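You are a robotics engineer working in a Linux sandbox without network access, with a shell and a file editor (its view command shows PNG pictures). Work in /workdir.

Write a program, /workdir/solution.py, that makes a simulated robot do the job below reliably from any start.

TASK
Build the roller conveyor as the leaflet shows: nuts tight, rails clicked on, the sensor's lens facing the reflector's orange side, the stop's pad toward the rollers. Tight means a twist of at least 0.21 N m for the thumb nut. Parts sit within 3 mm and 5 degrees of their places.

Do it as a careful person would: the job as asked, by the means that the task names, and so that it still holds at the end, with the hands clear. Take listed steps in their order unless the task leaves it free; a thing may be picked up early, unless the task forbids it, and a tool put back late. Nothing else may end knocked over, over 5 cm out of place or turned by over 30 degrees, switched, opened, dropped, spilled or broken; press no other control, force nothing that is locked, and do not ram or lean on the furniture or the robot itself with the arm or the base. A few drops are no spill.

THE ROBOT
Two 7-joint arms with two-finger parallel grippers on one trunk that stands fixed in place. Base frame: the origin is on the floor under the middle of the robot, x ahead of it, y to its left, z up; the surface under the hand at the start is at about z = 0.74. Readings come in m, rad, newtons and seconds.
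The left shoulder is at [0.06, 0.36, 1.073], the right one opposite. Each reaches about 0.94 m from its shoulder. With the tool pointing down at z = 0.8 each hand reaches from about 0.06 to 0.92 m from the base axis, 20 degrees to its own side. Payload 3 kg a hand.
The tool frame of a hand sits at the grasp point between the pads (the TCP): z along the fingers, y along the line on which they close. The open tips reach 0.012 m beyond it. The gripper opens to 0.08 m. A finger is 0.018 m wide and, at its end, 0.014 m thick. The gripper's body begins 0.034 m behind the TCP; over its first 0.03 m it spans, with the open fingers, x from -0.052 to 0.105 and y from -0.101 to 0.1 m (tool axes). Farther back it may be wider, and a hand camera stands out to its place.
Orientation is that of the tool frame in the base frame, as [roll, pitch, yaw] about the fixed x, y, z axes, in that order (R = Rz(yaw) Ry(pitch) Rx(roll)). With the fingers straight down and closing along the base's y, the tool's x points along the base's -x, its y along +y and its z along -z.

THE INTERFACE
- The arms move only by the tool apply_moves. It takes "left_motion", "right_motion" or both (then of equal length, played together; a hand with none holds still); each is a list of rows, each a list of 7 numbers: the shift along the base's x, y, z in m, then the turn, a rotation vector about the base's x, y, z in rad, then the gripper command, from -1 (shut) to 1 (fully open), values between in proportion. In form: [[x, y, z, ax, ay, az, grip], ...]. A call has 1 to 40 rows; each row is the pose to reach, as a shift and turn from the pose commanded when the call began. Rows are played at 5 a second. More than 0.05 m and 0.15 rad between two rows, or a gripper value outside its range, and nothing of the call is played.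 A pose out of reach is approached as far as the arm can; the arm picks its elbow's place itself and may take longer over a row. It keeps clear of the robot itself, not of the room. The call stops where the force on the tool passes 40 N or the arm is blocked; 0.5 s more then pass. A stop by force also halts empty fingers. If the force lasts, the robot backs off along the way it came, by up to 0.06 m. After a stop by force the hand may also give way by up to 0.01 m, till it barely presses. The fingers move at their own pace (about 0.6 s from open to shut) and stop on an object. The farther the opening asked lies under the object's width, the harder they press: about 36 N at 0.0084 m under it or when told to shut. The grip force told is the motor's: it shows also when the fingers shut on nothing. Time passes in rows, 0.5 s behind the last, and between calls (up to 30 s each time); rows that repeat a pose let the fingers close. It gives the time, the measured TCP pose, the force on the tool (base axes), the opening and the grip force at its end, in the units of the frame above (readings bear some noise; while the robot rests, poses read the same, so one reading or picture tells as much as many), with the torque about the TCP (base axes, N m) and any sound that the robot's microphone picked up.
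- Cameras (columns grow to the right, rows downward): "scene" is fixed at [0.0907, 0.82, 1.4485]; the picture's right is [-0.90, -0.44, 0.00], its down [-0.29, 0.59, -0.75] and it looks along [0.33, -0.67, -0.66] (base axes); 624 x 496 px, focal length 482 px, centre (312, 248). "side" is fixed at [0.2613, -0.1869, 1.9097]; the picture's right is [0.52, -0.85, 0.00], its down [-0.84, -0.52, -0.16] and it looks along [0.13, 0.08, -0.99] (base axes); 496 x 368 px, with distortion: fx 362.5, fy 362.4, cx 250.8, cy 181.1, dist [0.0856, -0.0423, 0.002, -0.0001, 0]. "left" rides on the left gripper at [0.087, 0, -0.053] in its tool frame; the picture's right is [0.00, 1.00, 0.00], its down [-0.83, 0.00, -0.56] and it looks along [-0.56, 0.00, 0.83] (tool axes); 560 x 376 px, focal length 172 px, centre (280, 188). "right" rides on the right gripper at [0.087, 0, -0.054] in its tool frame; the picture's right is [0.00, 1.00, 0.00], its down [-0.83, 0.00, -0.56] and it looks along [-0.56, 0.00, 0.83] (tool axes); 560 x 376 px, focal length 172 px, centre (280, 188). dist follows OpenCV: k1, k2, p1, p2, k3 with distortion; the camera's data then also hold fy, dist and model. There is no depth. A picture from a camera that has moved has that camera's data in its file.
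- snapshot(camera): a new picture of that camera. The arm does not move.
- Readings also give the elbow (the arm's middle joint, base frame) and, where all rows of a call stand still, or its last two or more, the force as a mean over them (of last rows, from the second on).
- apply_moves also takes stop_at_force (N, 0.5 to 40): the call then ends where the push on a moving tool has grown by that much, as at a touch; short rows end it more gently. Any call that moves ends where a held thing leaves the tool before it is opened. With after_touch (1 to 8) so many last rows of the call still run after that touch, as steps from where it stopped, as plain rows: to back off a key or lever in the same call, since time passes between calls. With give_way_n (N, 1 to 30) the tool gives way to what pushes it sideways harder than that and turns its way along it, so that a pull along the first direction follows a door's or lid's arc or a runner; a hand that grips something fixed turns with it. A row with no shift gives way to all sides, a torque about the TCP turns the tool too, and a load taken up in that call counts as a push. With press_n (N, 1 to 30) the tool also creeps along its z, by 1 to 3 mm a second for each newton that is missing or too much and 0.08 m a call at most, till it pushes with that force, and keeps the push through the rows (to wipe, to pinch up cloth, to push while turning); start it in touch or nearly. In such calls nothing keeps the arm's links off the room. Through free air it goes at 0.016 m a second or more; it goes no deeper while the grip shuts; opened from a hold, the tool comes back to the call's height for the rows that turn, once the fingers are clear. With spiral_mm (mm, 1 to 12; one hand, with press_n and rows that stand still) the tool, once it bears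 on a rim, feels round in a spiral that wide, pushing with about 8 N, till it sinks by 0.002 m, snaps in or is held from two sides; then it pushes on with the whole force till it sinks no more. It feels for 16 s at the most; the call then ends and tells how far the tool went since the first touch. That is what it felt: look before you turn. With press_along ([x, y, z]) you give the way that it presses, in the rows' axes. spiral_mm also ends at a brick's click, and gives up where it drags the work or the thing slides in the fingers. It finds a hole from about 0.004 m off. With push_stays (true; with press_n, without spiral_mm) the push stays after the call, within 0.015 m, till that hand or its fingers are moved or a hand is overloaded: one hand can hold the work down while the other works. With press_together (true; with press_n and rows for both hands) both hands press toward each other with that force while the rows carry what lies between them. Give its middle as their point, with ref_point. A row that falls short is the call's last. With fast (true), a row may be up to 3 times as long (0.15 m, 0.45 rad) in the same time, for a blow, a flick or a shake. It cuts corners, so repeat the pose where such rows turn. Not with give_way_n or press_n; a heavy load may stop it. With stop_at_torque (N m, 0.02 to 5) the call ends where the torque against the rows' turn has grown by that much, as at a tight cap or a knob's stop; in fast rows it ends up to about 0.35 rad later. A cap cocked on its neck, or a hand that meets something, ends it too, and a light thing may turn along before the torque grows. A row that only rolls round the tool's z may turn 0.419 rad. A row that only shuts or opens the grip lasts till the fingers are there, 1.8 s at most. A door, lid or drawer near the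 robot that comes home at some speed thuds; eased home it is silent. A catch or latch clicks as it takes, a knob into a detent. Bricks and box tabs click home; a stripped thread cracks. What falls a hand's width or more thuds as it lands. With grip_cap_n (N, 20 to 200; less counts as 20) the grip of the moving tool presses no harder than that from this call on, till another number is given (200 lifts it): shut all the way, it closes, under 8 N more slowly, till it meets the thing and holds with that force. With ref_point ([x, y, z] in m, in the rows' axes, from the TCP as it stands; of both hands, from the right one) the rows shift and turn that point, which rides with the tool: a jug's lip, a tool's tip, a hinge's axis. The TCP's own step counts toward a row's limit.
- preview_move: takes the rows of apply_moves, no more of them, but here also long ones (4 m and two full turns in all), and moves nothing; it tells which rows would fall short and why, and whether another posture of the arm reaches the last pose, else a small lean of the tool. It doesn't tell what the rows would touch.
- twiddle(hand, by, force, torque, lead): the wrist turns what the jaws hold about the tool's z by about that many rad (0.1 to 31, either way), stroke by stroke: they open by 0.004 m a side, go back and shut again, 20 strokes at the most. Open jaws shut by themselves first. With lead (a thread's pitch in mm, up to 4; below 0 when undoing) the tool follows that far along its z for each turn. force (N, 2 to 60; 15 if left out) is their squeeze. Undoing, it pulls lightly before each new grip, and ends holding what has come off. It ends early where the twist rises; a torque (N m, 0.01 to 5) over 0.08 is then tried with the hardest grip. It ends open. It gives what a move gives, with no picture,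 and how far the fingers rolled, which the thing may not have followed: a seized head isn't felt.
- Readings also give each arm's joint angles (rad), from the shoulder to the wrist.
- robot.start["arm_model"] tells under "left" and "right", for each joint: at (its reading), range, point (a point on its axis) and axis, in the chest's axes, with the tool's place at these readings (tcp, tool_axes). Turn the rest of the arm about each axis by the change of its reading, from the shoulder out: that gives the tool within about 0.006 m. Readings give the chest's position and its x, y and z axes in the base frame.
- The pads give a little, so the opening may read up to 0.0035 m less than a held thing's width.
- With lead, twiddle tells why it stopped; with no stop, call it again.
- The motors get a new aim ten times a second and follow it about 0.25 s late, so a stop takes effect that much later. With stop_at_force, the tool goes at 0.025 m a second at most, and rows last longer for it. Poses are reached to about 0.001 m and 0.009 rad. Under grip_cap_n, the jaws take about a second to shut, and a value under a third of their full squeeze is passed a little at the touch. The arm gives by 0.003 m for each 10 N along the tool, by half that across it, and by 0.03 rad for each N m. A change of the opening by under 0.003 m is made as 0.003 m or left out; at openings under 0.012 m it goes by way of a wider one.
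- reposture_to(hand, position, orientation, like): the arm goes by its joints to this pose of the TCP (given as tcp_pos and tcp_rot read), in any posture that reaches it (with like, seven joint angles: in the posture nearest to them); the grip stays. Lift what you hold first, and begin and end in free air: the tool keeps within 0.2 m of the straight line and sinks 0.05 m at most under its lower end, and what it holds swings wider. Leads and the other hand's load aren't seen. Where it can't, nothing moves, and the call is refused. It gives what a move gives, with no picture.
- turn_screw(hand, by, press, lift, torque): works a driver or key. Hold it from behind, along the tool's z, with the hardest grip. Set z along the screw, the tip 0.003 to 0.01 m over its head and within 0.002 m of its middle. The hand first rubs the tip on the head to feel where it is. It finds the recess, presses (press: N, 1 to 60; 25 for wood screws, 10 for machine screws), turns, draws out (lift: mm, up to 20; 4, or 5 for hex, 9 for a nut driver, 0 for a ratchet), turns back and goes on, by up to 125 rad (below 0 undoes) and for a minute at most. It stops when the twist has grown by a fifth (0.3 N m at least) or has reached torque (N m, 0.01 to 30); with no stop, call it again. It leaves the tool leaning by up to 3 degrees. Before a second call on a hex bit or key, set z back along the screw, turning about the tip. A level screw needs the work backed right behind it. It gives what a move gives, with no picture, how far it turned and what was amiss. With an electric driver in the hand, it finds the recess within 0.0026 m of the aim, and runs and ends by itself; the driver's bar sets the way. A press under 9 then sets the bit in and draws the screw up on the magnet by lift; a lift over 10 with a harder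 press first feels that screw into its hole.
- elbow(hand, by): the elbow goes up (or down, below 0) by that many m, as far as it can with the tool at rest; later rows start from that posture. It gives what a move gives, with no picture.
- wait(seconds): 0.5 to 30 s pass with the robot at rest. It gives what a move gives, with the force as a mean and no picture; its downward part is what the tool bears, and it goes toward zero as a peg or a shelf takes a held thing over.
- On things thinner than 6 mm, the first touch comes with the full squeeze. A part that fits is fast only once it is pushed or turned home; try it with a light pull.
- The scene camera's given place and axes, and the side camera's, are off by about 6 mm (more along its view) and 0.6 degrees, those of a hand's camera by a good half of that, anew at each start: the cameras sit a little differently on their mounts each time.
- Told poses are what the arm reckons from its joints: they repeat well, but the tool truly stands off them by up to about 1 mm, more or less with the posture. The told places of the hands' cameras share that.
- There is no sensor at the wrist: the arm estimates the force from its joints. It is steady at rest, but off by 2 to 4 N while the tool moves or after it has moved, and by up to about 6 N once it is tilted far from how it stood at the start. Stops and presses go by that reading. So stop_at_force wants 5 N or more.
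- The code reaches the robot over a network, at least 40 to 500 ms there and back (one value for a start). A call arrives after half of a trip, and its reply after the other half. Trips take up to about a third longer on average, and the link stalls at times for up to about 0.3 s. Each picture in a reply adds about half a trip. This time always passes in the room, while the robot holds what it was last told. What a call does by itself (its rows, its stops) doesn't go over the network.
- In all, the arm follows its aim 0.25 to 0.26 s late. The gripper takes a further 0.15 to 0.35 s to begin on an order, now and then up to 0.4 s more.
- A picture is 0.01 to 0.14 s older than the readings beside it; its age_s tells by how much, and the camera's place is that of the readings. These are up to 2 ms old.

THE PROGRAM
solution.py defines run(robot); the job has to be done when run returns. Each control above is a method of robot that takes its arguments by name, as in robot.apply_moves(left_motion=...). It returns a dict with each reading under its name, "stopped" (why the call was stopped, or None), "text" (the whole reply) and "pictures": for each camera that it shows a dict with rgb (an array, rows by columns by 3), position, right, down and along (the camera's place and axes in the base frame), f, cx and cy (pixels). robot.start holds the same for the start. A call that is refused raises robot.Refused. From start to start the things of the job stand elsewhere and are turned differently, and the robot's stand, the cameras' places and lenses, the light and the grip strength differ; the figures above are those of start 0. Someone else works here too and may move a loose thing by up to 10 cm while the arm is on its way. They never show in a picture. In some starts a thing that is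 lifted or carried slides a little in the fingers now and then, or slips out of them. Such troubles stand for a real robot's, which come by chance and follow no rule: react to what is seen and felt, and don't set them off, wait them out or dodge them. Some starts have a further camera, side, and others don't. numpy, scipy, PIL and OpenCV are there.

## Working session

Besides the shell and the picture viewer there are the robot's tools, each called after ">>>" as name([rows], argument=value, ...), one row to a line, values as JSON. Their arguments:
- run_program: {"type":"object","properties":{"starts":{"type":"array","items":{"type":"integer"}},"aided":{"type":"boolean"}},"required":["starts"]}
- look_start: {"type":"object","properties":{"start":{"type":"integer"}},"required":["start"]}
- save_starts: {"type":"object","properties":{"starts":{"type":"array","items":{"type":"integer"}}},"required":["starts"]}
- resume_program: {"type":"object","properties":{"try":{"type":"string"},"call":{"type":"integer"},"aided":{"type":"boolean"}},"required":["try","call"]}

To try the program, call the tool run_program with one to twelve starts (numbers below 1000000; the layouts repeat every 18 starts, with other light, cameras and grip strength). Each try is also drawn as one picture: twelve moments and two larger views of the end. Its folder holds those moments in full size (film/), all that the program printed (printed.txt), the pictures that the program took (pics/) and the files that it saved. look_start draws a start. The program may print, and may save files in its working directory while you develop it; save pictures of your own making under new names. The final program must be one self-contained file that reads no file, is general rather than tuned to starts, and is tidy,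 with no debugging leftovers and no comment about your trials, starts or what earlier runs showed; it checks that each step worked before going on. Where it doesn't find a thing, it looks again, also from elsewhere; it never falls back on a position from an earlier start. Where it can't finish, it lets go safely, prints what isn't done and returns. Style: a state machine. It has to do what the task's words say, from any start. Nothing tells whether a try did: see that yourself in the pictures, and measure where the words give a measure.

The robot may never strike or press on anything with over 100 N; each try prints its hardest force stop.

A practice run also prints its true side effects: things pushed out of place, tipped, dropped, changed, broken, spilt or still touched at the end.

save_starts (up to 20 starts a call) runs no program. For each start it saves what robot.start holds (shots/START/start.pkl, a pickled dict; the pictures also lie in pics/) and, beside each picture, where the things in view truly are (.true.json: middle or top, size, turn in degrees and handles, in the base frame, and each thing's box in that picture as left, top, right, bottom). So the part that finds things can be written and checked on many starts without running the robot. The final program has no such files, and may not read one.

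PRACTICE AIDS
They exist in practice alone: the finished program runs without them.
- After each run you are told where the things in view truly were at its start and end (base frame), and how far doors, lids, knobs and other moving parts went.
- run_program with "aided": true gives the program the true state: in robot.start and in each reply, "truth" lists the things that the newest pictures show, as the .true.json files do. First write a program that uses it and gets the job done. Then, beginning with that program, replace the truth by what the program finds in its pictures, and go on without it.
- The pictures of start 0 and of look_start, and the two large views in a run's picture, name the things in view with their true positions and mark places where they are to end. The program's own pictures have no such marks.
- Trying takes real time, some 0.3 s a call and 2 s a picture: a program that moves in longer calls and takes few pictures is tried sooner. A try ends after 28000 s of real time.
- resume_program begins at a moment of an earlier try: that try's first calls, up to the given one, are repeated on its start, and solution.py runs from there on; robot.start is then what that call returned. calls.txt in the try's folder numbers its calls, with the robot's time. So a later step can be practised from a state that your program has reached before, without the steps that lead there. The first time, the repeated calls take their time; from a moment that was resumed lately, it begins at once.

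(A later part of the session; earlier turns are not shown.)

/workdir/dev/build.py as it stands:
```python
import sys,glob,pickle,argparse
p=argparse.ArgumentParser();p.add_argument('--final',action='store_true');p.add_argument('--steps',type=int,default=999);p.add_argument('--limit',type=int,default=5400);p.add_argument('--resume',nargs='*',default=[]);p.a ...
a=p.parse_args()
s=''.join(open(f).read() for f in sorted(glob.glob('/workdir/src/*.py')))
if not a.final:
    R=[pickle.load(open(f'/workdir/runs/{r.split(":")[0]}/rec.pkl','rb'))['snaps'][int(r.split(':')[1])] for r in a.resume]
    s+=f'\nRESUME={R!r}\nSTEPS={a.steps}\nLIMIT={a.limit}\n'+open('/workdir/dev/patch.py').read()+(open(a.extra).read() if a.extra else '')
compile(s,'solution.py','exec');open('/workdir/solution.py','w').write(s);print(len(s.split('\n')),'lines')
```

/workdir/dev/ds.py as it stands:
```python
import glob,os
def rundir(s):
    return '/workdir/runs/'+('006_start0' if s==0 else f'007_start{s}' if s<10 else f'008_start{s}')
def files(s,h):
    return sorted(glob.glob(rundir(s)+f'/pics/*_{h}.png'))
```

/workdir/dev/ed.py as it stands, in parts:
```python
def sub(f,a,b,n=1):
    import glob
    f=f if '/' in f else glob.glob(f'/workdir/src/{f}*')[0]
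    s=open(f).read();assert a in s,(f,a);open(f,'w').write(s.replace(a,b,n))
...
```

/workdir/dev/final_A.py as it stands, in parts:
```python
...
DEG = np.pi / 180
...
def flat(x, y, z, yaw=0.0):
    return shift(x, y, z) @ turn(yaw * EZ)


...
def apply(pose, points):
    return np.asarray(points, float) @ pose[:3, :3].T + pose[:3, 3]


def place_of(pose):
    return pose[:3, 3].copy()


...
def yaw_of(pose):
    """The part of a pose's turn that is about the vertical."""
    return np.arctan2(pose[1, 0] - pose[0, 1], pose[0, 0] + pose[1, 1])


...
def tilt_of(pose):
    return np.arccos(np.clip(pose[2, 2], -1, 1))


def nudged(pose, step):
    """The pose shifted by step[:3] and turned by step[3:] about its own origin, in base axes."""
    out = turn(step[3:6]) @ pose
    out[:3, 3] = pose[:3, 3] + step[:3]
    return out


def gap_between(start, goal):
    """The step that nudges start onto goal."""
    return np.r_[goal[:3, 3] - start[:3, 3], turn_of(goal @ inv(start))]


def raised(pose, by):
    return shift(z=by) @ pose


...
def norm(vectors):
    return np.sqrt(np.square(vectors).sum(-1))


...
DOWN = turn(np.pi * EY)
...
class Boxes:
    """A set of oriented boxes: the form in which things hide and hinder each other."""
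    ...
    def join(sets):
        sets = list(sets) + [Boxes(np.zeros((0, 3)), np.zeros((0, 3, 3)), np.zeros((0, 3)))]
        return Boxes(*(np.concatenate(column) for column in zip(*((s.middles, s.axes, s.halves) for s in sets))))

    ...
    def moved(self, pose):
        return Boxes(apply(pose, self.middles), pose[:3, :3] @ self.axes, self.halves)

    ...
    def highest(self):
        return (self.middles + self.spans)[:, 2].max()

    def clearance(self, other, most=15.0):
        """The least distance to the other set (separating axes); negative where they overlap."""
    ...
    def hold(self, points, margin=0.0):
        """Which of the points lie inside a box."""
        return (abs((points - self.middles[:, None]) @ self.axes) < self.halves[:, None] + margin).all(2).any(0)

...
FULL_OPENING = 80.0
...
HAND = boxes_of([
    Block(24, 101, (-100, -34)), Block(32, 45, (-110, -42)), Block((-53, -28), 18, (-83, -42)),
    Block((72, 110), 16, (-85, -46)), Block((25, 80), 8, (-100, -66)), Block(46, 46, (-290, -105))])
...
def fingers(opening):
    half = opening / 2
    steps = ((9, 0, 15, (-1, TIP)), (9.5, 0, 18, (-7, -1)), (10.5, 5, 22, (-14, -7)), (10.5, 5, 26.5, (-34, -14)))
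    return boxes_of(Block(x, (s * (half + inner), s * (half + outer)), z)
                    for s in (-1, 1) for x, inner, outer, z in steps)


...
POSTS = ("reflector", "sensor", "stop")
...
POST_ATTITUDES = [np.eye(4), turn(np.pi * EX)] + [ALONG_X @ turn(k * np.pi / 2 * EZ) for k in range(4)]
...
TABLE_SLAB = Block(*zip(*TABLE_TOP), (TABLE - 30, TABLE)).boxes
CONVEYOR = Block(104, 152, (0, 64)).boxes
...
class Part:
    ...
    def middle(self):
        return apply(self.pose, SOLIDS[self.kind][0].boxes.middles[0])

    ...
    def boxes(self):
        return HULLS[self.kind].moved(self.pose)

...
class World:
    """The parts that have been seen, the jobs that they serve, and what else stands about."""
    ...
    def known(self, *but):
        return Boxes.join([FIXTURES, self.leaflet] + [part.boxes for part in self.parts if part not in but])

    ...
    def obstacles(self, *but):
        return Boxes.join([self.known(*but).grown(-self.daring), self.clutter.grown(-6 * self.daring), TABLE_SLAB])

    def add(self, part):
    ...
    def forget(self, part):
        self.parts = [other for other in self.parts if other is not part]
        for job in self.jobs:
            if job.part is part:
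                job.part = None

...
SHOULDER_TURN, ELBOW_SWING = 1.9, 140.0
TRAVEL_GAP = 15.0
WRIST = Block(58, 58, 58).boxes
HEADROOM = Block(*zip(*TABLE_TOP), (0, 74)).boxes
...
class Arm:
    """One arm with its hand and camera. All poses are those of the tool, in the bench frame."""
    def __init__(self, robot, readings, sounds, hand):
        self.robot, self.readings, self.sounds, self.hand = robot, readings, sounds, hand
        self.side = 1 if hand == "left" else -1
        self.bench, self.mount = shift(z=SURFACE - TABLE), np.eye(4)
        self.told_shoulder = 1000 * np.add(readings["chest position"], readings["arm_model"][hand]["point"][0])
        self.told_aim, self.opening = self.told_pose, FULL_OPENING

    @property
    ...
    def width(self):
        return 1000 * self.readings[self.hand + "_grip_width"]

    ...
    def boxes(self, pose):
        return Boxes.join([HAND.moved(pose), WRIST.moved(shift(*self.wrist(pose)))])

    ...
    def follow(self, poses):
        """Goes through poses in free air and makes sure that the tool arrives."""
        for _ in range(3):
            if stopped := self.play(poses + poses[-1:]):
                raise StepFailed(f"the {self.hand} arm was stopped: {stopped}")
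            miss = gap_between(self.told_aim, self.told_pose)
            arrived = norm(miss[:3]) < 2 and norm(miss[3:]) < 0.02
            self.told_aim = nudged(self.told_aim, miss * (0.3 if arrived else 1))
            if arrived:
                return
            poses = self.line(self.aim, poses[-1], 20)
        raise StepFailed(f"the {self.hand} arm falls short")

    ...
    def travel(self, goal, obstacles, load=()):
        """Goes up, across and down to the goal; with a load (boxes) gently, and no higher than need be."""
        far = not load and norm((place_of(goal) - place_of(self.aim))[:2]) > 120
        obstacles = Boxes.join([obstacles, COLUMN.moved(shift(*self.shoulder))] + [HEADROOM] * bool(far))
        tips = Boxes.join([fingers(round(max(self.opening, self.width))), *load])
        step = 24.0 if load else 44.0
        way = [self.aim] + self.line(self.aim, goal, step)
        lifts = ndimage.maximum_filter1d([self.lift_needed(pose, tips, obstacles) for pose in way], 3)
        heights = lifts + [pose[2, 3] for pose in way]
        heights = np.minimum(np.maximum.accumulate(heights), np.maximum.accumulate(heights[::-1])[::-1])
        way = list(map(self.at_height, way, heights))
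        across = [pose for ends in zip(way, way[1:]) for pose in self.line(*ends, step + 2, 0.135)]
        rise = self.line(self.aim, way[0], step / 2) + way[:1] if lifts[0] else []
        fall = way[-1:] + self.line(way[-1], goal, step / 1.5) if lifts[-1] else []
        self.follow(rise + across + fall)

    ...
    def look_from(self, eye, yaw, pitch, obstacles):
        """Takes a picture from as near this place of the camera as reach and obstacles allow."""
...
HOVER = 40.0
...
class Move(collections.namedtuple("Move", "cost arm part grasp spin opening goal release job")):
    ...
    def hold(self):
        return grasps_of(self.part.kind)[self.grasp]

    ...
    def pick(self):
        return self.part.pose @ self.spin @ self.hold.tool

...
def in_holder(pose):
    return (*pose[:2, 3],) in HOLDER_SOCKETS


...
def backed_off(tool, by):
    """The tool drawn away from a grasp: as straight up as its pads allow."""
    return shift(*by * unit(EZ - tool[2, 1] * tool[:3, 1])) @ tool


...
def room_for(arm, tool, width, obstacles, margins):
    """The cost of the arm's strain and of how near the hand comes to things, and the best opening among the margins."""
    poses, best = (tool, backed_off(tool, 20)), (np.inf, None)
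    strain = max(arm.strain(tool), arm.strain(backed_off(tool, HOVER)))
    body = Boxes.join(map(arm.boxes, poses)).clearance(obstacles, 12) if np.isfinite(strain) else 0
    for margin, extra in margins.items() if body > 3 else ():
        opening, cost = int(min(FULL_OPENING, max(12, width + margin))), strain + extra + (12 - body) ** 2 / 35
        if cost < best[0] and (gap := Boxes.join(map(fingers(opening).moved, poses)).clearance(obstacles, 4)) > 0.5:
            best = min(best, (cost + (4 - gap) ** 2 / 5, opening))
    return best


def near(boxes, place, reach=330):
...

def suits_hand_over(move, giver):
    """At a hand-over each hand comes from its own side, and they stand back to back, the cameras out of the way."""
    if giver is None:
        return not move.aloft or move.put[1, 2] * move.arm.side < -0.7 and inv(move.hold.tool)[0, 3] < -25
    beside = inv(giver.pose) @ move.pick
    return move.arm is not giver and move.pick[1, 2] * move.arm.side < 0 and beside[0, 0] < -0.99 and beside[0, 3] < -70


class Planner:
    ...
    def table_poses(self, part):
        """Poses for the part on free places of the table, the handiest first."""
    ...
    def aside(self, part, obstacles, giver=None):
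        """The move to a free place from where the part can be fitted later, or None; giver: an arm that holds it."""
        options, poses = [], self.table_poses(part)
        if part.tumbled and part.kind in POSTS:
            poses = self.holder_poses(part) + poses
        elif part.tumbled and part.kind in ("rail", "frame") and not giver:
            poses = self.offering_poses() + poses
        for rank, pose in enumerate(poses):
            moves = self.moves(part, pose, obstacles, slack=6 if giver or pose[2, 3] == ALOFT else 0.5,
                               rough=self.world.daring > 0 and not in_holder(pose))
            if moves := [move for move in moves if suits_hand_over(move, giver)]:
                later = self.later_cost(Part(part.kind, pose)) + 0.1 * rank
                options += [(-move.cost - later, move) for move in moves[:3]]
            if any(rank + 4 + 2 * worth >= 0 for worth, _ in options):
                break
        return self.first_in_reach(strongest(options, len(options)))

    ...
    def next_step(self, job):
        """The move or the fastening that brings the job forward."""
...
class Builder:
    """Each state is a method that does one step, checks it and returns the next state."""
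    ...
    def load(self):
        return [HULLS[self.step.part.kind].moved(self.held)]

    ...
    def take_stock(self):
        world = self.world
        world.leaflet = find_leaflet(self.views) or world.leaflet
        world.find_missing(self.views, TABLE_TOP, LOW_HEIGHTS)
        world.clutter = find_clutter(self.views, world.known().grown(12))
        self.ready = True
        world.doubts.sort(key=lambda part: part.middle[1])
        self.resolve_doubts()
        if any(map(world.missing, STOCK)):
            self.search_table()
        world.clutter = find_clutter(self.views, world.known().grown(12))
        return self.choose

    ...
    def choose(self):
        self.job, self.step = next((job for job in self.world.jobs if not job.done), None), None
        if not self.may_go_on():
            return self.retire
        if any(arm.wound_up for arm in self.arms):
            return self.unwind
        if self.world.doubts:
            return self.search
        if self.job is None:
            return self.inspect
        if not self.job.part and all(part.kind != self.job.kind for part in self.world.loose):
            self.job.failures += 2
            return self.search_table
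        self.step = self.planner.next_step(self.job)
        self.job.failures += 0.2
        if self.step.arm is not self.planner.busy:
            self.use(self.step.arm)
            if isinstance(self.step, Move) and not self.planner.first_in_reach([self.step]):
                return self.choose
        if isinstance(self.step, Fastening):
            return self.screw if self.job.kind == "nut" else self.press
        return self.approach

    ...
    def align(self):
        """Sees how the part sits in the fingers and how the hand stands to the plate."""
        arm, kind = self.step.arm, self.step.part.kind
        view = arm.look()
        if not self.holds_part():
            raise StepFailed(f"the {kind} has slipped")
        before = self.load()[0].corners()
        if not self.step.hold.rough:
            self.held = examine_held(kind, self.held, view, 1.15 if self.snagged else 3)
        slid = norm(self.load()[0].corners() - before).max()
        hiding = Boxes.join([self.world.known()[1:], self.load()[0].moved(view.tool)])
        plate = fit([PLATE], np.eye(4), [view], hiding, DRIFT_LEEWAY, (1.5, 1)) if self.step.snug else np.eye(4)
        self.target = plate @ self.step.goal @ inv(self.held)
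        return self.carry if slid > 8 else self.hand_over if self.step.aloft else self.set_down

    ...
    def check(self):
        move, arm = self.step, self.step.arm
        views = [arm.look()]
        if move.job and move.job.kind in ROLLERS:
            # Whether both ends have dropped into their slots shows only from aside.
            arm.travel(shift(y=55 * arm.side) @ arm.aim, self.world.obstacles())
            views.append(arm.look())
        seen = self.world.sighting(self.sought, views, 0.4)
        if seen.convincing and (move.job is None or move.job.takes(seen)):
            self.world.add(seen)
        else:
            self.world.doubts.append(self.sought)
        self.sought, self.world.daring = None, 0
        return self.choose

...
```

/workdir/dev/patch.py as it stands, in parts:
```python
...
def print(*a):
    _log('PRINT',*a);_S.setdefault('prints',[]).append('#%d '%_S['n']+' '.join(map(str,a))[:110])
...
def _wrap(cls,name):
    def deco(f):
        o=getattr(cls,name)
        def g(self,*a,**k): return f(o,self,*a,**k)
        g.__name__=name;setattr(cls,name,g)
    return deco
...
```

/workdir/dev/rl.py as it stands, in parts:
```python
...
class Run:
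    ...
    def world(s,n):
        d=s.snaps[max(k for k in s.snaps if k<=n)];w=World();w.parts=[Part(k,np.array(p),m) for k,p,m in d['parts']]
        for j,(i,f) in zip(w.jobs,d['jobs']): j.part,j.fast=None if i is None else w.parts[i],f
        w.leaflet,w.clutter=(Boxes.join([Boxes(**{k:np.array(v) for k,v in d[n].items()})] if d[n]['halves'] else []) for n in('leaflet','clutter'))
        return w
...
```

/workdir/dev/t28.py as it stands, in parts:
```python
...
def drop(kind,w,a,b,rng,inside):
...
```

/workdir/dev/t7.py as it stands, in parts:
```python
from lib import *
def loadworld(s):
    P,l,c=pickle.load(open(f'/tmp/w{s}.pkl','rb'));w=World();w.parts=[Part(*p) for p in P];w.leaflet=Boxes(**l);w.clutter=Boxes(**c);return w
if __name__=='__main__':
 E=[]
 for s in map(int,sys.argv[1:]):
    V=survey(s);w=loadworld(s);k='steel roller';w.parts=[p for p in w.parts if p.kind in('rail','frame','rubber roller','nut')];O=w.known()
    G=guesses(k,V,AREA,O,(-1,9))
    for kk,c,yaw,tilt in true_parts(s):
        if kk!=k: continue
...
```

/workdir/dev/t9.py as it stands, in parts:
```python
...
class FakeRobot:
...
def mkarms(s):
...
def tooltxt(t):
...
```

```bash
cd /workdir/dev && cat > t51.py <<'E'
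from t9 import *
w=World()
w.leaflet=loadworld(5).leaflet
for k,p,m in pickle.load(open('/tmp/w113.pkl','rb')): w.add(Part(k,p,m))
for j in w.jobs: j.fast=True
arms=mkarms(5);P=Planner(w,arms);P.busy=arms[0]
job=w.jobs[-3]
for it in range(int(sys.argv[1])):
    st=P.next_step(job);a=st.arm;part=st.part
    print(st.arm.hand,'fit' if st.job else 'aside',tooltxt(st.pick),st.pick[:3,2],st.opening,'->',tooltxt(st.put),'cost %.1f'%st.cost,st.hold.rough)
    hover=backed_off(st.pick,HOVER);yaw=yaw_of(hover@DOWN)
    eyes = apply(flat(*part.middle[:2], part.boxes.highest(), yaw), [(-110, -50, 125), (-110, 50, 125)])
    def follow(poses,a=a):
        a.way=poses;a.told_aim=a.bench@poses[-1]
    a.follow=follow;a.look=lambda:None
    a.look_from(min(eyes, key=lambda eye: abs(norm(eye - a.shoulder) - 500)), yaw / DEG, 5, w.obstacles())
    a.opening=st.opening;a.travel(hover,w.obstacles())
    if it<2 or it==3:
      for k,p in enumerate(a.way+[st.pick]): print('   ',k+1,tooltxt(p),'hand',[round(HAND[i:i+1].moved(p).clearance(part.boxes,60)) for i in range(6)],'fing %.0f'%fingers(st.opening).moved(p).clearance(part.boxes,60),'all %.0f'%a.boxes(p).clearance(w.obstacles(),99))
    P.setbacks.append((a,st.pick))
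E
python3 t51.py 9
```

```text
left aside [-135  421   16] yaw90 lean59 [ 0.01 -0.87 -0.5 ] 27 -> [-120  336   24] yaw-90 lean30 cost 10.6 False
    1 [-92 379 126] yaw90 lean11 hand [60, 60, 60, 60, 60, 60] fing 41 all 82
    2 [-98 385 116] yaw90 lean18 hand [60, 60, 60, 60, 60, 60] fing 31 all 69
    3 [-104  391  116] yaw90 lean25 hand [60, 60, 60, 60, 60, 60] fing 30 all 68
    4 [-110  397  106] yaw90 lean32 hand [58, 60, 60, 60, 60, 60] fing 20 all 58
    5 [-117  403   96] yaw90 lean39 hand [51, 59, 59, 60, 60, 60] fing 10 all 51
    6 [-123  409   76] yaw90 lean46 hand [38, 46, 52, 60, 60, 60] fing -5 all 38
    7 [-129  415   66] yaw90 lean53 hand [37, 45, 58, 60, 60, 60] fing 1 all 37
    8 [-135  421   56] yaw90 lean59 hand [38, 46, 60, 60, 60, 60] fing 7 all 38
    9 [-135  421   16] yaw90 lean59 hand [31, 34, 54, 30, 50, 60] fing 7 all 4
left aside [-135  421   16] yaw90 lean59 [ 0.01 -0.87 -0.5 ] 27 -> [-120  336   24] yaw-90 lean30 cost 12.5 False
    1 [-92 379 126] yaw90 lean11 hand [60, 60, 60, 60, 60, 60] fing 41 all 82
    2 [-98 385 116] yaw90 lean18 hand [60, 60, 60, 60, 60, 60] fing 31 all 69
    3 [-104  391  116] yaw90 lean25 hand [60, 60, 60, 60, 60, 60] fing 30 all 68
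    4 [-110  397  106] yaw90 lean32 hand [58, 60, 60, 60, 60, 60] fing 20 all 58
    5 [-117  403   96] yaw90 lean39 hand [51, 59, 59, 60, 60, 60] fing 10 all 51
    6 [-123  409   76] yaw90 lean46 hand [38, 46, 52, 60, 60, 60] fing -5 all 38
    7 [-129  415   66] yaw90 lean53 hand [37, 45, 58, 60, 60, 60] fing 1 all 37
    8 [-135  421   56] yaw90 lean59 hand [38, 46, 60, 60, 60, 60] fing 7 all 38
    9 [-135  421   16] yaw90 lean59 hand [31, 34, 54, 30, 50, 60] fing 7 all 4
left aside [-135  421   16] yaw90 lean59 [ 0.01 -0.87 -0.5 ] 27 -> [-120  336   24] yaw-90 lean30 cost 26.5 False
left aside [-135  381   16] yaw-89 lean60 [-0.    0.87 -0.5 ] 27 -> [-120  336   24] yaw-90 lean30 cost 10.6 False
    1 [-179  423  126] yaw-89 lean11 hand [60, 60, 60, 60, 60, 60] fing 41 all 83
    2 [-173  417  116] yaw-89 lean18 hand [60, 60, 60, 60, 60, 60] fing 30 all 69
    3 [-167  411  111] yaw-89 lean25 hand [60, 60, 60, 60, 60, 60] fing 25 all 63
    4 [-160  405  101] yaw-89 lean32 hand [54, 60, 60, 60, 60, 60] fing 15 all 54
    5 [-154  399   91] yaw-89 lean39 hand [47, 55, 55, 60, 60, 60] fing 5 all 47
    6 [-148  393   76] yaw-89 lean46 hand [38, 46, 52, 60, 60, 60] fing -5 all 38
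    7 [-142  387   66] yaw-89 lean53 hand [37, 45, 58, 60, 60, 60] fing 1 all 37
    8 [-135  381   56] yaw-89 lean60 hand [38, 46, 60, 60, 60, 60] fing 7 all 38
    9 [-135  381   16] yaw-89 lean60 hand [31, 34, 54, 30, 50, 60] fing 7 all 4
left aside [-135  381   16] yaw-89 lean60 [-0.    0.87 -0.5 ] 27 -> [-120  336   24] yaw-90 lean30 cost 12.5 False
left aside [-135  381   16] yaw-89 lean60 [-0.    0.87 -0.5 ] 27 -> [-120  336   24] yaw-90 lean30 cost 26.5 False
left aside [-135  421   16] yaw90 lean59 [ 0.01 -0.87 -0.5 ] 27 -> [-120  336   24] yaw-90 lean30 cost 64.6 False
left aside [-135  381   16] yaw-89 lean60 [-0.    0.87 -0.5 ] 27 -> [-120  336   24] yaw-90 lean30 cost 64.6 False
left aside [-135  421   16] yaw90 lean59 [ 0.01 -0.87 -0.5 ] 27 -> [-120  336   24] yaw-90 lean30 cost 138.6 False
```

```bash
cd /workdir/dev; cat t28.py; grep -h "passed its limit" ../runs/0{20,22,27,28,29,30}_*/log.txt | grep STOP | cut -c1-220; grep -l "passed its limit" ../runs/0{20,22,27,28,29,30}_*/log.txt; grep -B3 -A3 "passed its limit" ../runs/030_start43/log.txt | cut -c1-200; cat gym.py
```

```text
# Monte Carlo on the planner: one random drop of a given kind in a half-built world.  usage: t28.py kind seed0 seed1 [-v]
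from t9 import *
def stable(kind,pose,ground):
    # crude: supported under both sides of its middle
    P=Part(kind,pose)
    for ax in (EX,EY,-EX,-EY):
        q=nudged(shift(*P.middle),np.r_[0,0,-.4,.05*ax])@shift(*-P.middle)@pose
        if Part(kind,q).boxes.clearance(ground)>0: return False
    return True
def drop(kind,w,a,b,rng,inside):
    ground=Boxes.join([w.known(),TABLE_SLAB])
    for _ in range(3000):
        xy=a+(b-a)*rng.uniform(.0,1)+rng.normal(0,25,3)
        if '@' in K: xy=np.r_[rng.choice([-1,1])*rng.uniform(55,150),rng.uniform(-190,190),0]
        if '%' in K: xy=np.r_[rng.uniform(-230,200),rng.uniform(-360,250),0]
        if inside: xy=np.r_[rng.uniform(-40,40),rng.uniform(-140,140),0]
        att={'rail':TUMBLES['rail'][1:],'nut':[turn(t*DEG*EY) for t in(0,180,53,90)],'frame':[np.eye(4)]+[turn(-np.pi/2*EX)]*3}.get(kind,POST_ATTITUDES[2:] if kind in POSTS else [np.eye(4)])
        pose=flat(*xy[:2],0,rng.uniform(0,6.3))@att[rng.integers(len(att))]
        pose=raised(pose,(4 if inside else 70)-Part(kind,pose).boxes.lowest())
        if Part(kind,pose).boxes.clearance(ground)<0: continue
        while (c:=Part(kind,pose).boxes.clearance(ground))>.15: pose=raised(pose,-c)
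        if '%' in K and Part(kind,pose).body.clearance(ground[ground.middles[:,2]+ground.spans[:,2]>Part(kind,pose).boxes.lowest()+8])>4: continue
        if stable(kind,pose,ground): return Part(kind,pose)
V='-v' in sys.argv;K=sys.argv[1]
for seed in range(int(sys.argv[2]),int(sys.argv[3])):
    rng=np.random.default_rng(seed);s=seed%18;w=loadworld(s);w.doubts=[];arms=mkarms(s);P=Planner(w,arms);t0=time.time()
    J=[j for j in w.jobs if K.rstrip('!@%') in j.kind or 'post' in K and j.kind in POSTS];job=J[rng.integers(len(J))]
    for j in w.jobs[:w.jobs.index(job)]:
        p=min((p for p in w.loose if p.kind==j.kind),key=lambda p:norm(p.middle));w.forget(p);w.add(Part(j.kind,j.seat));j.fast=True
    for p in w.loose:
        if p.boxes.clearance(CONVEYOR)<4: w.forget(p);w.add(Part(p.kind,P.table_poses(p)[0]))
    p=next(p for p in w.loose if p.kind==job.kind);w.forget(p);d=drop(job.kind,w,p.middle,place_of(job.seat),rng,'!' in K);w.add(d)
    out=[job.name,np.int32(d.middle),'h%d t%d:'%(heading_of(d.pose)/DEG,tilt_of(d.pose)/DEG)];fails=0
    for it in range(16):
        job2=next((j for j in w.jobs if not j.done),None)
        if job2 is None or w.jobs.index(job2)>w.jobs.index(job) and d not in w.parts: break
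        if job2.part: job2.fast=True;continue
        try: st=P.next_step(job2)
        except StepFailed as e:
            out.append('F');fails+=1
            if fails>3: out.append('DEAD');break
            continue
        if isinstance(st,Nudge): out.append(('DRAG%s' if st.on_top else 'PUSH%s')%np.int32(st.way[:2]));st.part.pose=shift(*st.way)@st.part.pose;continue
        while st:
            P.busy=st.arm;w.daring=0
            if V: print(job2.name,'|',st.part.kind,'fit' if st.job else 'ASIDE',st.arm.hand,tooltxt(st.pick),st.opening,'->',tooltxt(st.goal@st.hold.tool),'cost %.1f'%st.cost)
            out.append('%s%s%s%.0f'%(st.arm.hand[0].upper(),'' if st.job else '^' if st.aloft else '*',st.part.kind[:3],st.cost))
            w.forget(st.part);P.vacated[st.part.kind]+=[st.part.middle]*(st.job is None);a=st.arm;a.told_aim=a.bench@raised(st.goal@st.hold.tool,30)
            if not st.aloft: w.add(Part(st.part.kind,st.job.seat if st.job else st.goal));break
            a.readings[a.hand+'_tcp_pos']=place_of(a.told_aim)/1000;a.readings[a.hand+'_tcp_rot']=Rotation.from_matrix(a.told_aim[:3,:3]).as_euler('xyz')
            st=P.take_over(Part(st.part.kind,raised(st.goal,30)),a,job2)
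            if not st: out.append('NOTAKE')
    else: out.append('LOOP')
    print(seed,'%.0fs'%(time.time()-t0),*out,flush=True)
   #96 STOP stopped in row 2 (left hand): the force on the tool passed its limit at 40 N (the readings heard None F [0.0, -1.4, -0.4] [-28.5 354.5  52.3] y-7.2 t0.5
   #203 STOP stopped in row 5 (left hand): the force on the tool passed its limit at 40 N (the readings heard None F [-1.0, -1.2, 0.2] [-90.2   1.5  24.9] y-0.0 t0.1
   #221 STOP stopped in row 13 (left hand): the force on the tool passed its limit at 40 N (the reading heard None F [1.3, -1.0, 0.0] [-87.6  -0.9  26.1] y47.2 t0.3
   #184 STOP stopped in row 30 (left hand): the force on the tool passed its limit at 40 N (the reading heard None F [1.7, 0.3, 2.0] [-89.1   0.8  25.7] y156.1 t4.1
   #107 STOP stopped in row 5 (left hand): the force on the tool passed its limit at 40 N (the readings heard None F [-7.4, 0.0, 9.2] [ 36.1 111.8  83.6] y-81.4 t1.0
   #154 STOP stopped in row 2 (left hand): the force on the tool passed its limit at 40 N (the readings heard None F [-0.5, -0.6, -1.6] [-14.1 348.8  39.7] y-0.1 t1.8
   #200 STOP stopped in row 25 (left hand): the force on the tool passed its limit at 40 N (the reading heard None F [0.1, -0.6, 1.1] [-88.5  -0.7  25.9] y47.1 t7.7
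../runs/020_start23/log.txt
../runs/022_start24/log.txt
../runs/027_start46/log.txt
../runs/028_start36/log.txt
../runs/029_start56/log.txt
../runs/030_start43/log.txt
.. choose #189 [-0.2  0.3  0.7  2.6 -1.3  0.4 -1.2] [-0.2 -0.7 -0.3  2.8 -0.2  1.1 -0.3]
== #189 t466 near nut Fastening  left [-88.9   0.   25.8] y0.0 t8.0 2.8
   feel #192 left 0.3 err [-0.1  0.   0.3  0.   0.  -0.3] F [-0.9, 0.0, 2.1] w35.2
   #200 STOP stopped in row 25 (left hand): the force on the tool passed its limit at 40 N (the reading heard None F [0.1, -0.6, 1.1] [-88.5  -0.7  25.9] y47.1 t7.7
   twiddle 0.157 2 the twist at the wrist rose to the torque asked for T [-0.03, -0.08, 0.18]
   twiddle 0.297 2 the twist at the wrist rose to the torque asked for T [-0.11, -0.08, 0.16]
.. choose #206 [-0.3  0.3  0.8  2.6 -0.3  0.5  0.8] [-0.2 -0.7 -0.3  2.8 -0.2  1.1 -0.3]

# ---- gym: drops parts on purpose to exercise the recovery
_G={'dropped':collections.Counter(),'now':False,'rng':np.random.default_rng()}
_PL=[(500,-30),(600,-30),(600,20),(700,70),(650,-30),(650,70),(550,120),(500,120),(600,170),(600,120),(550,170),(700,-30),(600,70),(500,20),(650,-30),(650,120),(550,120),(500,70)]
@_wrap(Builder,'take_stock')
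def _(o,self):
    r=o(self);s=int(np.argmin(norm(np.array(_PL)-self.arms[0].bench[:2,3])))
    kinds,_G['drop']=GYM.get(s,GYM[None])
    self.world.jobs=[j for j in self.world.jobs if j.kind in kinds];_log('GYM',s,kinds)
    return r
@_wrap(Builder,'screw')
def _(o,self): self.job.fast=True;return self.choose
@_wrap(Builder,'carry')
def _(o,self):
    j=self.step.job
    if j and j.kind in _G['drop'] and _G['dropped'][j]<1:
        _G['dropped'][j]+=1;self.use(self.step.arm);_G['now']=True
    return o(self)
@_wrap(Arm,'follow')
def _(o,self,poses):
    if not _G['now']: return o(self,poses)
    _G['now']=False;k=int(_G['rng'].integers(len(poses)//3,len(poses)-2))
    self.play(poses[:k+3],[0]*k+[min(80,self.width+22)]*3);self.opening=0;self.grip(0)
    raise StepFailed('GYM drop')
@_wrap(Builder,'choose')
def _(o,self):
    w=self.world
    for j in list(w.jobs):
        if j.failures>=(MOST_FAILURES-1 if not w.missing(j.kind) else 5):
            _log('PRINT GYM SKIP',j.name);w.jobs.remove(j);STOCK[j.kind]-=w.missing(j.kind);w.daring=0
    return o(self)
```

```bash
cd /workdir/dev && cat > t52.py <<'E'
# Monte Carlo on the PATHS: real Builder states with a kinematic fake arm.  usage: t52.py kind seed0 seed1
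from t9 import *
import lib
src=open('t28.py').read();exec(src[src.index('def stable'):src.index("V='-v'")].replace('POST_ATTITUDES[2:]','POST_ATTITUDES[1:]+POST_ATTITUDES[1:2]*2'))
K=sys.argv[1];S={}
def setpose(a,pose):
    a.told_aim=a.bench@pose;a.readings[a.hand+'_tcp_pos']=place_of(a.told_aim)/1000;a.readings[a.hand+'_tcp_rot']=Rotation.from_matrix(a.told_aim[:3,:3]).as_euler('xyz')
def play(a,poses,openings=None,**opt):
    b=S['b'];w=b.world;op=openings[-1] if openings else a.opening;w0=a.width
    holding=op==0 and isinstance(b.step,Move)
    w1=b.step.hold.width if holding else op
    obst=Boxes.join([w.known(),TABLE_SLAB]);prev=a.aim;worst=(9,)
    if not opt and len(poses)>1 and S['state']!='hand_over':
      for k,p in enumerate(poses):
        for f in (.33,.67,1):
            q=nudged(prev,f*gap_between(prev,p));t=.2*(k+f)+.25
            for delay in (.15,.6):
                width=w0+np.clip(w1-w0,*np.array([-1,1])*max(0,t-delay)*133)
                c=Boxes.join([a.boxes(q),fingers(round(width)).moved(q)]).clearance(obst,5)
                worst=min(worst,(c,'hand',k+1,len(poses),round(width)))
            if b.held is not None and a is b.step.arm and k>6: worst=min(worst,(b.load()[0].moved(q).clearance(obst,5),'load',k+1,len(poses)))
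        prev=p
      if worst[0]<0.5: S['out'].append('HIT[%s %.0f %s]'%(S['state'],worst[0],worst[1:]))
    setpose(a,poses[-1]);a.opening=op;a.readings[a.hand+'_grip_width']=w1/1000
def feel(a,goal,force,step=4.):
    if S['state']=='set_down':
        left=(place_of(S['b'].target)-place_of(goal))[2];setpose(a,S['b'].target);return left
    setpose(a,goal);return 0
Arm.play=play;Arm.feel=feel;Arm.look=lambda a:type('V',(),{'tool':a.pose});Arm.wound_up=False
World.sighting=lambda w,p,v,d:Part(p.kind,p.pose,.6)
lib.examine_held=lambda k,h,v,o:h;lib.fit=lambda so,pose,*a:pose
def review(w,s,v): w.forget(s);w.add(Part(s.kind,s.pose,.6))
World.review=review
for seed in range(int(sys.argv[2]),int(sys.argv[3])):
    rng=np.random.default_rng(seed);s=seed%18;w=loadworld(s);w.doubts=[];arms=mkarms(s);P=Planner(w,arms);t0=time.time()
    for a in arms: setpose(a,a.resting_pose)
    if K=='all': job=w.jobs[-1];out=[]
    else:
        J=[j for j in w.jobs if K.rstrip('!@%') in j.kind or 'post' in K and j.kind in POSTS];job=J[rng.integers(len(J))]
        for j in w.jobs[:w.jobs.index(job)]:
            p=min((p for p in w.loose if p.kind==j.kind),key=lambda p:norm(p.middle));w.forget(p);w.add(Part(j.kind,j.seat));j.fast=True
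        for p in w.loose:
            if p.boxes.clearance(CONVEYOR)<4: w.forget(p);w.add(Part(p.kind,P.table_poses(p)[0]))
        p=next(p for p in w.loose if p.kind==job.kind);w.forget(p);d=drop(job.kind,w,p.middle,place_of(job.seat),rng,'!' in K);w.add(d)
        out=[job.name,np.int32(d.middle),'t%d:'%(tilt_of(d.pose)/DEG)]
    for p in w.parts: p.merit=.6
    rb=FakeRobot();rb.start=arms[0].readings;b=Builder(rb);b.arms,b.world,b.planner,b.ready=arms,w,P,True;S.update(b=b,out=out)
    state=b.choose;fails=0
    for it in range(400):
        S['state']=n=state.__name__
        if n=='choose' and job.part and (K=='all' or d not in w.parts) or n in('inspect','retire','search_table'): break
        if n in('screw','press'): b.job.fast=True;state=b.choose;continue
        if n=='approach' and K!='all': out.append(b.step.part.kind[:3]+('N' if isinstance(b.step,Nudge) else '' if b.step.job else '*'))
        try: state=state()
        except StepFailed as e:
            out.append('F(%s:%s)'%(n,str(e)[:14]));fails+=1;state=b.recover
            if fails>3: out.append('DEAD');break
    print(seed,'%.0fs'%(time.time()-t0),*out,flush=True)
E
(timeout 500 python3 t52.py post 0 18 > /tmp/a1.txt 2>&1 &) ; timeout 500 python3 t52.py all 0 18 > /tmp/a2.txt 2>&1; cat /tmp/a1.txt /tmp/a2.txt | cut -c1-260
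```

```text
0 2s stop [-57 -48  90] t90: sto
1 2s sensor [-115  158   12] t90: sen
2 0s stop [-174 -300    6] t90: sto
3 6s stop [-90  63  17] t180: F(choose:no way found f) sto* sto
4 3s stop [ -38 -121   78] t179: sto* sto
5 3s stop [ -42 -146   78] t179: sto* sto
6 4s sensor [-256 -113    0] t90: sen* sen
7 1s stop [-162  -63   34] t90: sto
8 2s stop [ -79 -145   29] t90: sto* sto
9 14s sensor [-151   15    9] t180: F(choose:no way found f) sen* sen
10 1s stop [ -50 -249   38] t90: sto
11 6s reflector [-54  22  80] t180: ref* HIT[approach -1 ('hand', 6, 8, 27)] ref
12 7s sensor [-88 118  27] t180: F(choose:no way found f) sen* sen
13 0s stop [-163 -160   19] t90: sto
14 12s reflector [-152 -138    9] t179: F(choose:no way found f) ref* ref
15 1s stop [ -35 -138   90] t90: sto* sto
16 3s sensor [-39 143  80] t180: sen* sen
17 2s stop [-213 -194    1] t180: sto* sto
0 76s
1 61s
2 64s
3 49s
4 50s
5 55s
6 77s
```

```bash
cd /workdir/dev && cat ed.py && cp -r ../src /tmp/src_A && cat > e.py <<'E'
def sub(f,a,b):
    p='/workdir/src/'+f+'.py';s=open(p).read();assert s.count(a)==1,(f,a,s.count(a));open(p,'w').write(s.replace(a,b))
sub('70_arm','TRAVEL_GAP = 15.0\n','TRAVEL_GAP, WARY_LIFT, WARY_TOUCH = 15.0, 25.0, 16\n')
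sub('70_arm','self.told_aim, self.opening = self.told_pose, FULL_OPENING\n','self.told_aim, self.opening, self.knocks = self.told_pose, FULL_OPENING, 0\n')
sub('70_arm','''        """Goes through poses in free air and makes sure that the tool arrives."""
        for _ in range(3):
            if stopped := self.play(poses + poses[-1:]):
''','''        """Goes through poses in free air and makes sure that the tool arrives; after a knock it feels its way."""
        options = {"stop_at_force": WARY_TOUCH} if self.knocks else {}
        for _ in range(3):
            if stopped := self.play(poses + poses[-1:], **options):
                self.knocks += "force" in stopped
''')
sub('70_arm','''        tips = Boxes.join([fingers(round(max(self.opening, self.width))), *load])
''','''        tips = Boxes.join([*(fingers(round(width)) for width in np.linspace(self.width, self.opening, 3)), *load])
''')
sub('70_arm','''for pose in way], 3)
        heights = lifts''','''for pose in way], 3)
        lifts += WARY_LIFT * min(self.knocks, 3)
        heights = lifts''')
sub('90_machine','self.sought, self.world.daring = None, 0\n','self.sought, self.world.daring, arm.knocks = None, 0, 0\n')
sub('80_plan','''        options, poses = [], self.table_poses(part)
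''','''        options, poses = [], self.table_poses(part)
        rough = self.world.daring > 0 or sum(norm(place_of(tool) - part.middle) < 50 for _, tool in self.setbacks) > 2
''')
sub('80_plan','rough=self.world.daring > 0 and not in_holder(pose))','rough=rough and not in_holder(pose))')
E
python3 e.py; (timeout 560 python3 t52.py post 0 90 > /tmp/a1.txt 2>&1 &) ; (for k in nut rail frame; do timeout 180 python3 t52.py $k 0 24; done) > /tmp/a2.txt 2>&1; sleep 15; wc -l /tmp/a1.txt /tmp/a2.txt; cat /tmp/a1.txt /tmp/a2.txt | grep -E "HIT|Error|DEAD|line" | cut -c1-260
```

```text
def sub(f,a,b,n=1):
    import glob
    f=f if '/' in f else glob.glob(f'/workdir/src/{f}*')[0]
    s=open(f).read();assert a in s,(f,a);open(f,'w').write(s.replace(a,b,n))
def between(f,a,b,new):
    import glob
    f=f if '/' in f else glob.glob(f'/workdir/src/{f}*')[0]
    s=open(f).read();i=s.index(a);j=s.index(b,i+1) if b else len(s);open(f,'w').write(s[:i]+new+s[j:])
  90 /tmp/a1.txt
  46 /tmp/a2.txt
 136 total
28 7s sensor [-70 115  19] t180: F(choose:no way found f) senN F(nudge:the fingertips) senN F(nudge:the fingertips) senN F(nudge:the fingertips) DEAD
14 3s far nut [-92  16  16] t90: nut nut HIT[carry -6 ('hand', 1, 29, 27)]
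0 67s near rail [   6 -307   21] t180: rai* F(hand_over:the other hand) rai* F(hand_over:the other hand) rai* F(hand_over:the other hand) rai* F(hand_over:the other hand) DEAD
2 41s near rail [ -51 -233   18] t90: rai* F(hand_over:the other hand) rai* F(hand_over:the other hand) rai* F(hand_over:the other hand) rai* F(hand_over:the other hand) DEAD
3 21s near rail [  -9 -338   18] t90: rai* F(hand_over:the other hand) rai* F(hand_over:the other hand) rai* F(hand_over:the other hand) rai* F(hand_over:the other hand) DEAD
```

```bash
cd /workdir/dev && python3 - <<'E'
s=open('t52.py').read()
s=s.replace("    setpose(a,poses[-1]);a.opening=op","    if holding and S['state']=='grasp' and (c:=fingers(round(w1)).moved(a.aim).clearance(obst,5))<0: S['out'].append('PINCH%.0f'%c)\n    setpose(a,poses[-1]);a.opening=op")
s=s.replace("    setpose(a,goal);return 0","    if S['state']=='nudge' and S['b'].step.on_top: setpose(a,raised(goal,8));return 8\n    setpose(a,goal);return 0")
open('t52.py','w').write(s)
E
(timeout 100 python3 t52.py nut 14 15; timeout 420 python3 t52.py 'nut%' 0 40) > /tmp/a1.txt 2>&1 & timeout 540 python3 t52.py 'roller%' 0 60 > /tmp/a2.txt 2>&1; wait; cat /tmp/a1.txt /tmp/a2.txt | cut -c1-170
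```

```text
14 3s far nut [-92  16  16] t90: nut PINCH-0 nut PINCH-6 HIT[carry -6 ('hand', 1, 29, 27)]
0 17s near nut [  25 -153    5] t179: nut* PINCH-0 nut* PINCH-0 nut PINCH-0
1 31s far nut [-110 -262    0] t180: nut PINCH-0 sto* PINCH-0 nut* PINCH-0
2 7s near nut [-150  -81    5] t0: sen* PINCH-0 nut PINCH-1
3 19s near nut [ 60 141  16] t90: F(choose:no way found f) nut* HIT[grasp 0 ('hand', 2, 2, 44)] PINCH-5 HIT[carry -5 ('hand', 1, 24, 30)] ref* PINCH-0 ref* PINCH-0 sen* P
4 10s near nut [156 220   1] t52: F(choose:no way found f) nut* PINCH-0 nut PINCH-1
5 11s near nut [-128   89    4] t90: ref* PINCH-0 nut* PINCH-1 nut PINCH-0
6 5s far nut [-149  -56    5] t0: nut PINCH-0 nut PINCH-0
7 16s near nut [  26 -159    5] t180: nut* PINCH-1 nut* PINCH-0 nut PINCH-0
8 22s near nut [-61 -92   9] t179: nut* PINCH-0 nut* PINCH-0 nut* PINCH-0 nut PINCH-0
9 31s far nut [ 108 -313    7] t52: nut PINCH-0 F(choose:no way found f) nut* PINCH-3 HIT[carry -3 ('hand', 1, 17, 35)]
10 15s near nut [  30 -156    5] t180: nut* PINCH-1 nut* PINCH-0 nut PINCH-0
11 5s far nut [ 188 -236   12] t90: nut PINCH-0 ste* PINCH-0 nut PINCH-0
12 37s near nut [-130   48   -6] t180: ref* PINCH-0 nut* PINCH-0 nut PINCH-0
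13 3s near nut [-193  -95    7] t52: nut PINCH-1
14 5s far nut [-33 183  14] t53: nut PINCH-0 nut PINCH-1
15 13s near nut [ 12 214   0] t90: ste* nut* PINCH-1 nut PINCH-0
16 5s near nut [70 25 15] t0: nut PINCH-1
17 1s near nut [25 66 12] t0: nut PINCH-0
18 2s near nut [-148 -119    5] t0: nut PINCH-0
19 19s near nut [ 63 -85  17] t53: F(choose:no way found f) nut* nut PINCH-1
20 21s near nut [-31  15  13] t90: F(choose:no way found f) nutN nut* PINCH-1 nut PINCH-1
21 14s far nut [-108 -215    1] t52: nut PINCH-1 ste* PINCH-0 nut PINCH-0
22 20s near nut [ -24 -158    5] t180: nut* PINCH-1 nut* PINCH-0 nut PINCH-0
23 7s far nut [-64  66   9] t179: nut PINCH-0 nut* PINCH-1
24 9s far nut [132  78   0] t90: nut PINCH-0 nut* PINCH-1
25 2s near nut [ -53 -158   12] t0: nut PINCH-1
26 16s near nut [ 63 -63   9] t180: nut* PINCH-1 nut* PINCH-0 nut PINCH-0
27 5s far nut [ 110 -351    2] t52: nut PINCH-0 sen* PINCH-0 nut PINCH-1
28 22s near nut [-64  -1   9] t180: nut* PINCH-0 nut* PINCH-0 nut* PINCH-0 nut PINCH-0
29 3s near nut [ 124 -233    7] t53: nut* PINCH-0 nut PINCH-1
30 2s far nut [  44 -214    0] t0: nut PINCH-1
31 12s near nut [ -63 -256    6] t90: F(choose:no way found f) nut* PINCH-3 HIT[carry -4 ('hand', 1, 30, 30)] sto* PINCH-0 nut PINCH-0
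32 1s near nut [26 70 12] t0: nut PINCH-0
0 6s steel roller in slot 3 [ -85 -268    3] t0: ste PINCH-0 ste PINCH-0
1 30s steel roller in slot 7 [133 212  -2] t0: ste PINCH-0 ste PINCH-0 ste PINCH-0 ref* PINCH-0 ste PINCH-0
2 5s steel roller in slot 3 [-192 -268    3] t0: ste PINCH-0 ste
3 5s steel roller in slot 3 [135 228  -2] t0: ste PINCH-0 ste PINCH-0
4 9s steel roller in slot 5 [-126 -316    3] t0: ste ste ste
5 10s steel roller in slot 5 [  73 -151   13] t0: ste PINCH-0 ste PINCH-0
6 9s steel roller in slot 7 [  32 -160   10] t0: ste
7 4s steel roller in slot 1 [  60 -268    3] t0: ste PINCH-0
8 12s steel roller in slot 5 [ 48 195  10] t0: ste PINCH-0 ste PINCH-0 ste PINCH-0
9 25s steel roller in slot 7 [-67  20  13] t0: ste PINCH-0 ste ste ste HIT[carry -1 ('hand', 2, 22, 76)]
10 4s steel roller in slot 3 [-101  228   -2] t0: ste ste
11 2s rubber roller in slot 2 [-196   12    3] t0: rub PINCH-0
12 34s steel roller in slot 6 [ -57 -263    3] t0: ste ste PINCH-0 ste PINCH-0 sto* PINCH-0 ste
13 4s steel roller in slot 1 [-203 -250    3] t0: ref* PINCH-0 ste PINCH-0
14 6s rubber roller in slot 2 [  58 -267    3] t0: rub PINCH-0
15 2s steel roller in slot 1 [  8 214  -2] t0: ste
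16 25s steel roller in slot 6 [ 76 213  -2] t0: ste PINCH-0 ste PINCH-0 ste ste PINCH-0
17 5s steel roller in slot 5 [ 172 -104   -2] t0: ste
18 2s steel roller in slot 1 [195  35  -2] t0: ste
19 16s steel roller in slot 6 [ 29 216  -2] t0: ste PINCH-0 ste PINCH-0 ste
20 2s steel roller in slot 1 [143 190  -2] t0: ste
21 31s steel roller in slot 8 [-175 -105    3] t0: ste ste PINCH-0 ste ste PINCH-0 ste PINCH-0 ste
22 4s steel roller in slot 3 [ -77 -214   -2] t0: ste
23 11s rubber roller in slot 4 [ 185 -195   -2] t0: rub ste* rub PINCH-0
24 2s steel roller in slot 7 [ 14 173  10] t0: ste PINCH-0
25 17s steel roller in slot 6 [-130 -270    3] t0: ste PINCH-0 ste PINCH-0
26 6s steel roller in slot 3 [105  47  13] t0: ste PINCH-0 ste PINCH-0
27 17s rubber roller in slot 4 [ -81 -160   10] t0: rub ref* PINCH-0 rub
28 6s steel roller in slot 5 [108 216  -2] t0: ste
29 3s steel roller in slot 1 [-190  -49    3] t0: ste
30 3s rubber roller in slot 4 [  54 -299    3] t0: rub PINCH-0 rub PINCH-0
31 12s steel roller in slot 6 [ 146 -343   -2] t0: ste PINCH-0 ste PINCH-0 ste
32 10s steel roller in slot 1 [-148 -130    3] t0: ste
33 3s steel roller in slot 1 [ -25 -170   10] t0: ste PINCH-0
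34 5s rubber roller in slot 4 [ -26 -182   10] t0: rub PINCH-0 rub
35 4s rubber roller in slot 4 [-140  195   -2] t0: rub PINCH-0 rub
36 3s steel roller in slot 7 [ -27 -144   10] t0: ste PINCH-0
37 1s rubber roller in slot 2 [151 223  -2] t0: rub PINCH-0
38 2s rubber roller in slot 2 [-51 194  10] t0: rub PINCH-0
39 1s steel roller in slot 1 [ 119 -342    3] t0: ste PINCH-0
40 20s steel roller in slot 6 [151 207  -2] t0: ste ste ste sen* PINCH-0 ste
41 8s steel roller in slot 5 [130 187  -2] t0: ste PINCH-0 ste
42 2s rubber roller in slot 4 [-27 -15  10] t0: rub
43 13s steel roller in slot 6 [115 210  -2] t0: ste PINCH-0 ste
44 12s steel roller in slot 5 [-209 -335    2] t0: ste PINCH-0 ste PINCH-0 ste
45 2s steel roller in slot 1 [ 39 197  10] t0: ste PINCH-0
46 8s steel roller in slot 6 [ 68 156  25] t0: ste PINCH-0
47 5s rubber roller in slot 4 [ 185 -237   -2] t0: rub PINCH-0 rub
48 1s rubber roller in slot 2 [131 182  -2] t0: rub
49 3s rubber roller in slot 4 [ 103 -265    3] t0: rub PINCH-0
50 5s steel roller in slot 3 [  58 -151   13] t0: ste PINCH-0 ste
51 18s steel roller in slot 7 [-190 -256    3] t0: ste ste PINCH-0 ste PINCH-0
52 2s steel roller in slot 1 [-179 -308    3] t0: ste PINCH-0
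53 3s steel roller in slot 3 [ -38 -298    3] t0: ste PINCH-0
54 14s steel roller in slot 8 [-33 210  10] t0: ste PINCH-0 ste PINCH-0 ste PINCH-0
55 4s steel roller in slot 1 [-154 -108    3] t0: ste
56 2s steel roller in slot 8 [ 18 157  10] t0: ste PINCH-0
57 3s rubber roller in slot 4 [-100 -241   22] t0: rub PINCH-0 rub PINCH-0
58 12s steel roller in slot 6 [ -91 -303    3] t0: ste ste ste PINCH-0
59 4s steel roller in slot 3 [-103  232   -2] t0: ste PINCH-0 ste PINCH-0
```

```bash
cd /workdir/dev && cat > e.py <<'E'
from ed import *
sub('80_plan','''            best = min(best, (cost + (4 - gap) ** 2 / 5, opening))
    return best
''','''            best = min(best, (cost + (4 - gap) ** 2 / 5, opening))
    pinches_more = best[1] and fingers(round(width)).moved(tool).clearance(obstacles, 1) < -1.5
    return (np.inf, None) if pinches_more else best
''')
sub('/workdir/dev/t52.py',"clearance(obst,5))<0: S['out'].append('PINCH","clearance(obst,5))<-1.5: S['out'].append('PINCH")
E
python3 e.py; (python3 t52.py nut 14 15; for s in 3 9 31; do python3 t52.py 'nut%' $s $((s+1)); done; python3 t51.py 8 | grep left) > /tmp/a1.txt 2>&1 & timeout 400 python3 t9.py 0 1 2 3 4 5 6 7 > /tmp/a2.txt 2>&1; wait; cat /tmp/a1.txt /tmp/a2.txt | cut -c1-250
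cat > /tmp/x1.py <<'E'

@_wrap(Builder,'take_stock')
def _(o,self):
    w=self.world
    for j in w.jobs[:-3]: w.add(Part(j.kind,j.seat));j.fast=True
    return o(self)
E
python3 build.py --extra /tmp/x1.py
```

```text
14 7s far nut [-92  16  16] t90: nut nut*
3 22s near nut [ 60 141  16] t90: F(choose:no way found f) nut* ref* ref* sen* sen* nut
9 31s far nut [ 108 -313    7] t52: nut F(choose:no way found f) nut* PINCH-2 HIT[carry -2 ('hand', 1, 17, 36)]
31 59s near nut [ -63 -256    6] t90: F(choose:no way found f) nutN nut* sto* nut
left aside [-135  421   16] yaw90 lean59 [ 0.01 -0.87 -0.5 ] 27 -> [-120  336   24] yaw-90 lean30 cost 10.6 False
left aside [-135  421   16] yaw90 lean59 [ 0.01 -0.87 -0.5 ] 27 -> [-120  336   24] yaw-90 lean30 cost 12.5 False
left aside [-135  421   16] yaw90 lean59 [ 0.01 -0.87 -0.5 ] 27 -> [-120  336   24] yaw-90 lean30 cost 26.5 False
left aside [-135  403   56] yaw-89 lean44 [ 0.01 -0.71 -0.71] 27 -> [-120  324    6] yaw-90 lean44 cost 7.4 True
left aside [-136  408   57] yaw90 lean59 [ 0.01 -0.87 -0.5 ] 27 -> [-120  378   11] yaw-90 lean30 cost 8.9 True
left aside [-135  408   40] yaw67 lean59 [ 0.01 -0.87 -0.5 ] 37 -> [-120  339   11] yaw67 lean30 cost 9.0 True
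left aside [-135  408   40] yaw113 lean59 [ 0.01 -0.87 -0.5 ] 37 -> [-120  361   11] yaw-67 lean30 cost 9.1 True
left aside [-135  403   56] yaw-89 lean44 [ 0.01 -0.71 -0.71] 27 -> [-120  324    6] yaw-90 lean44 cost 9.4 True
2574 lines
```

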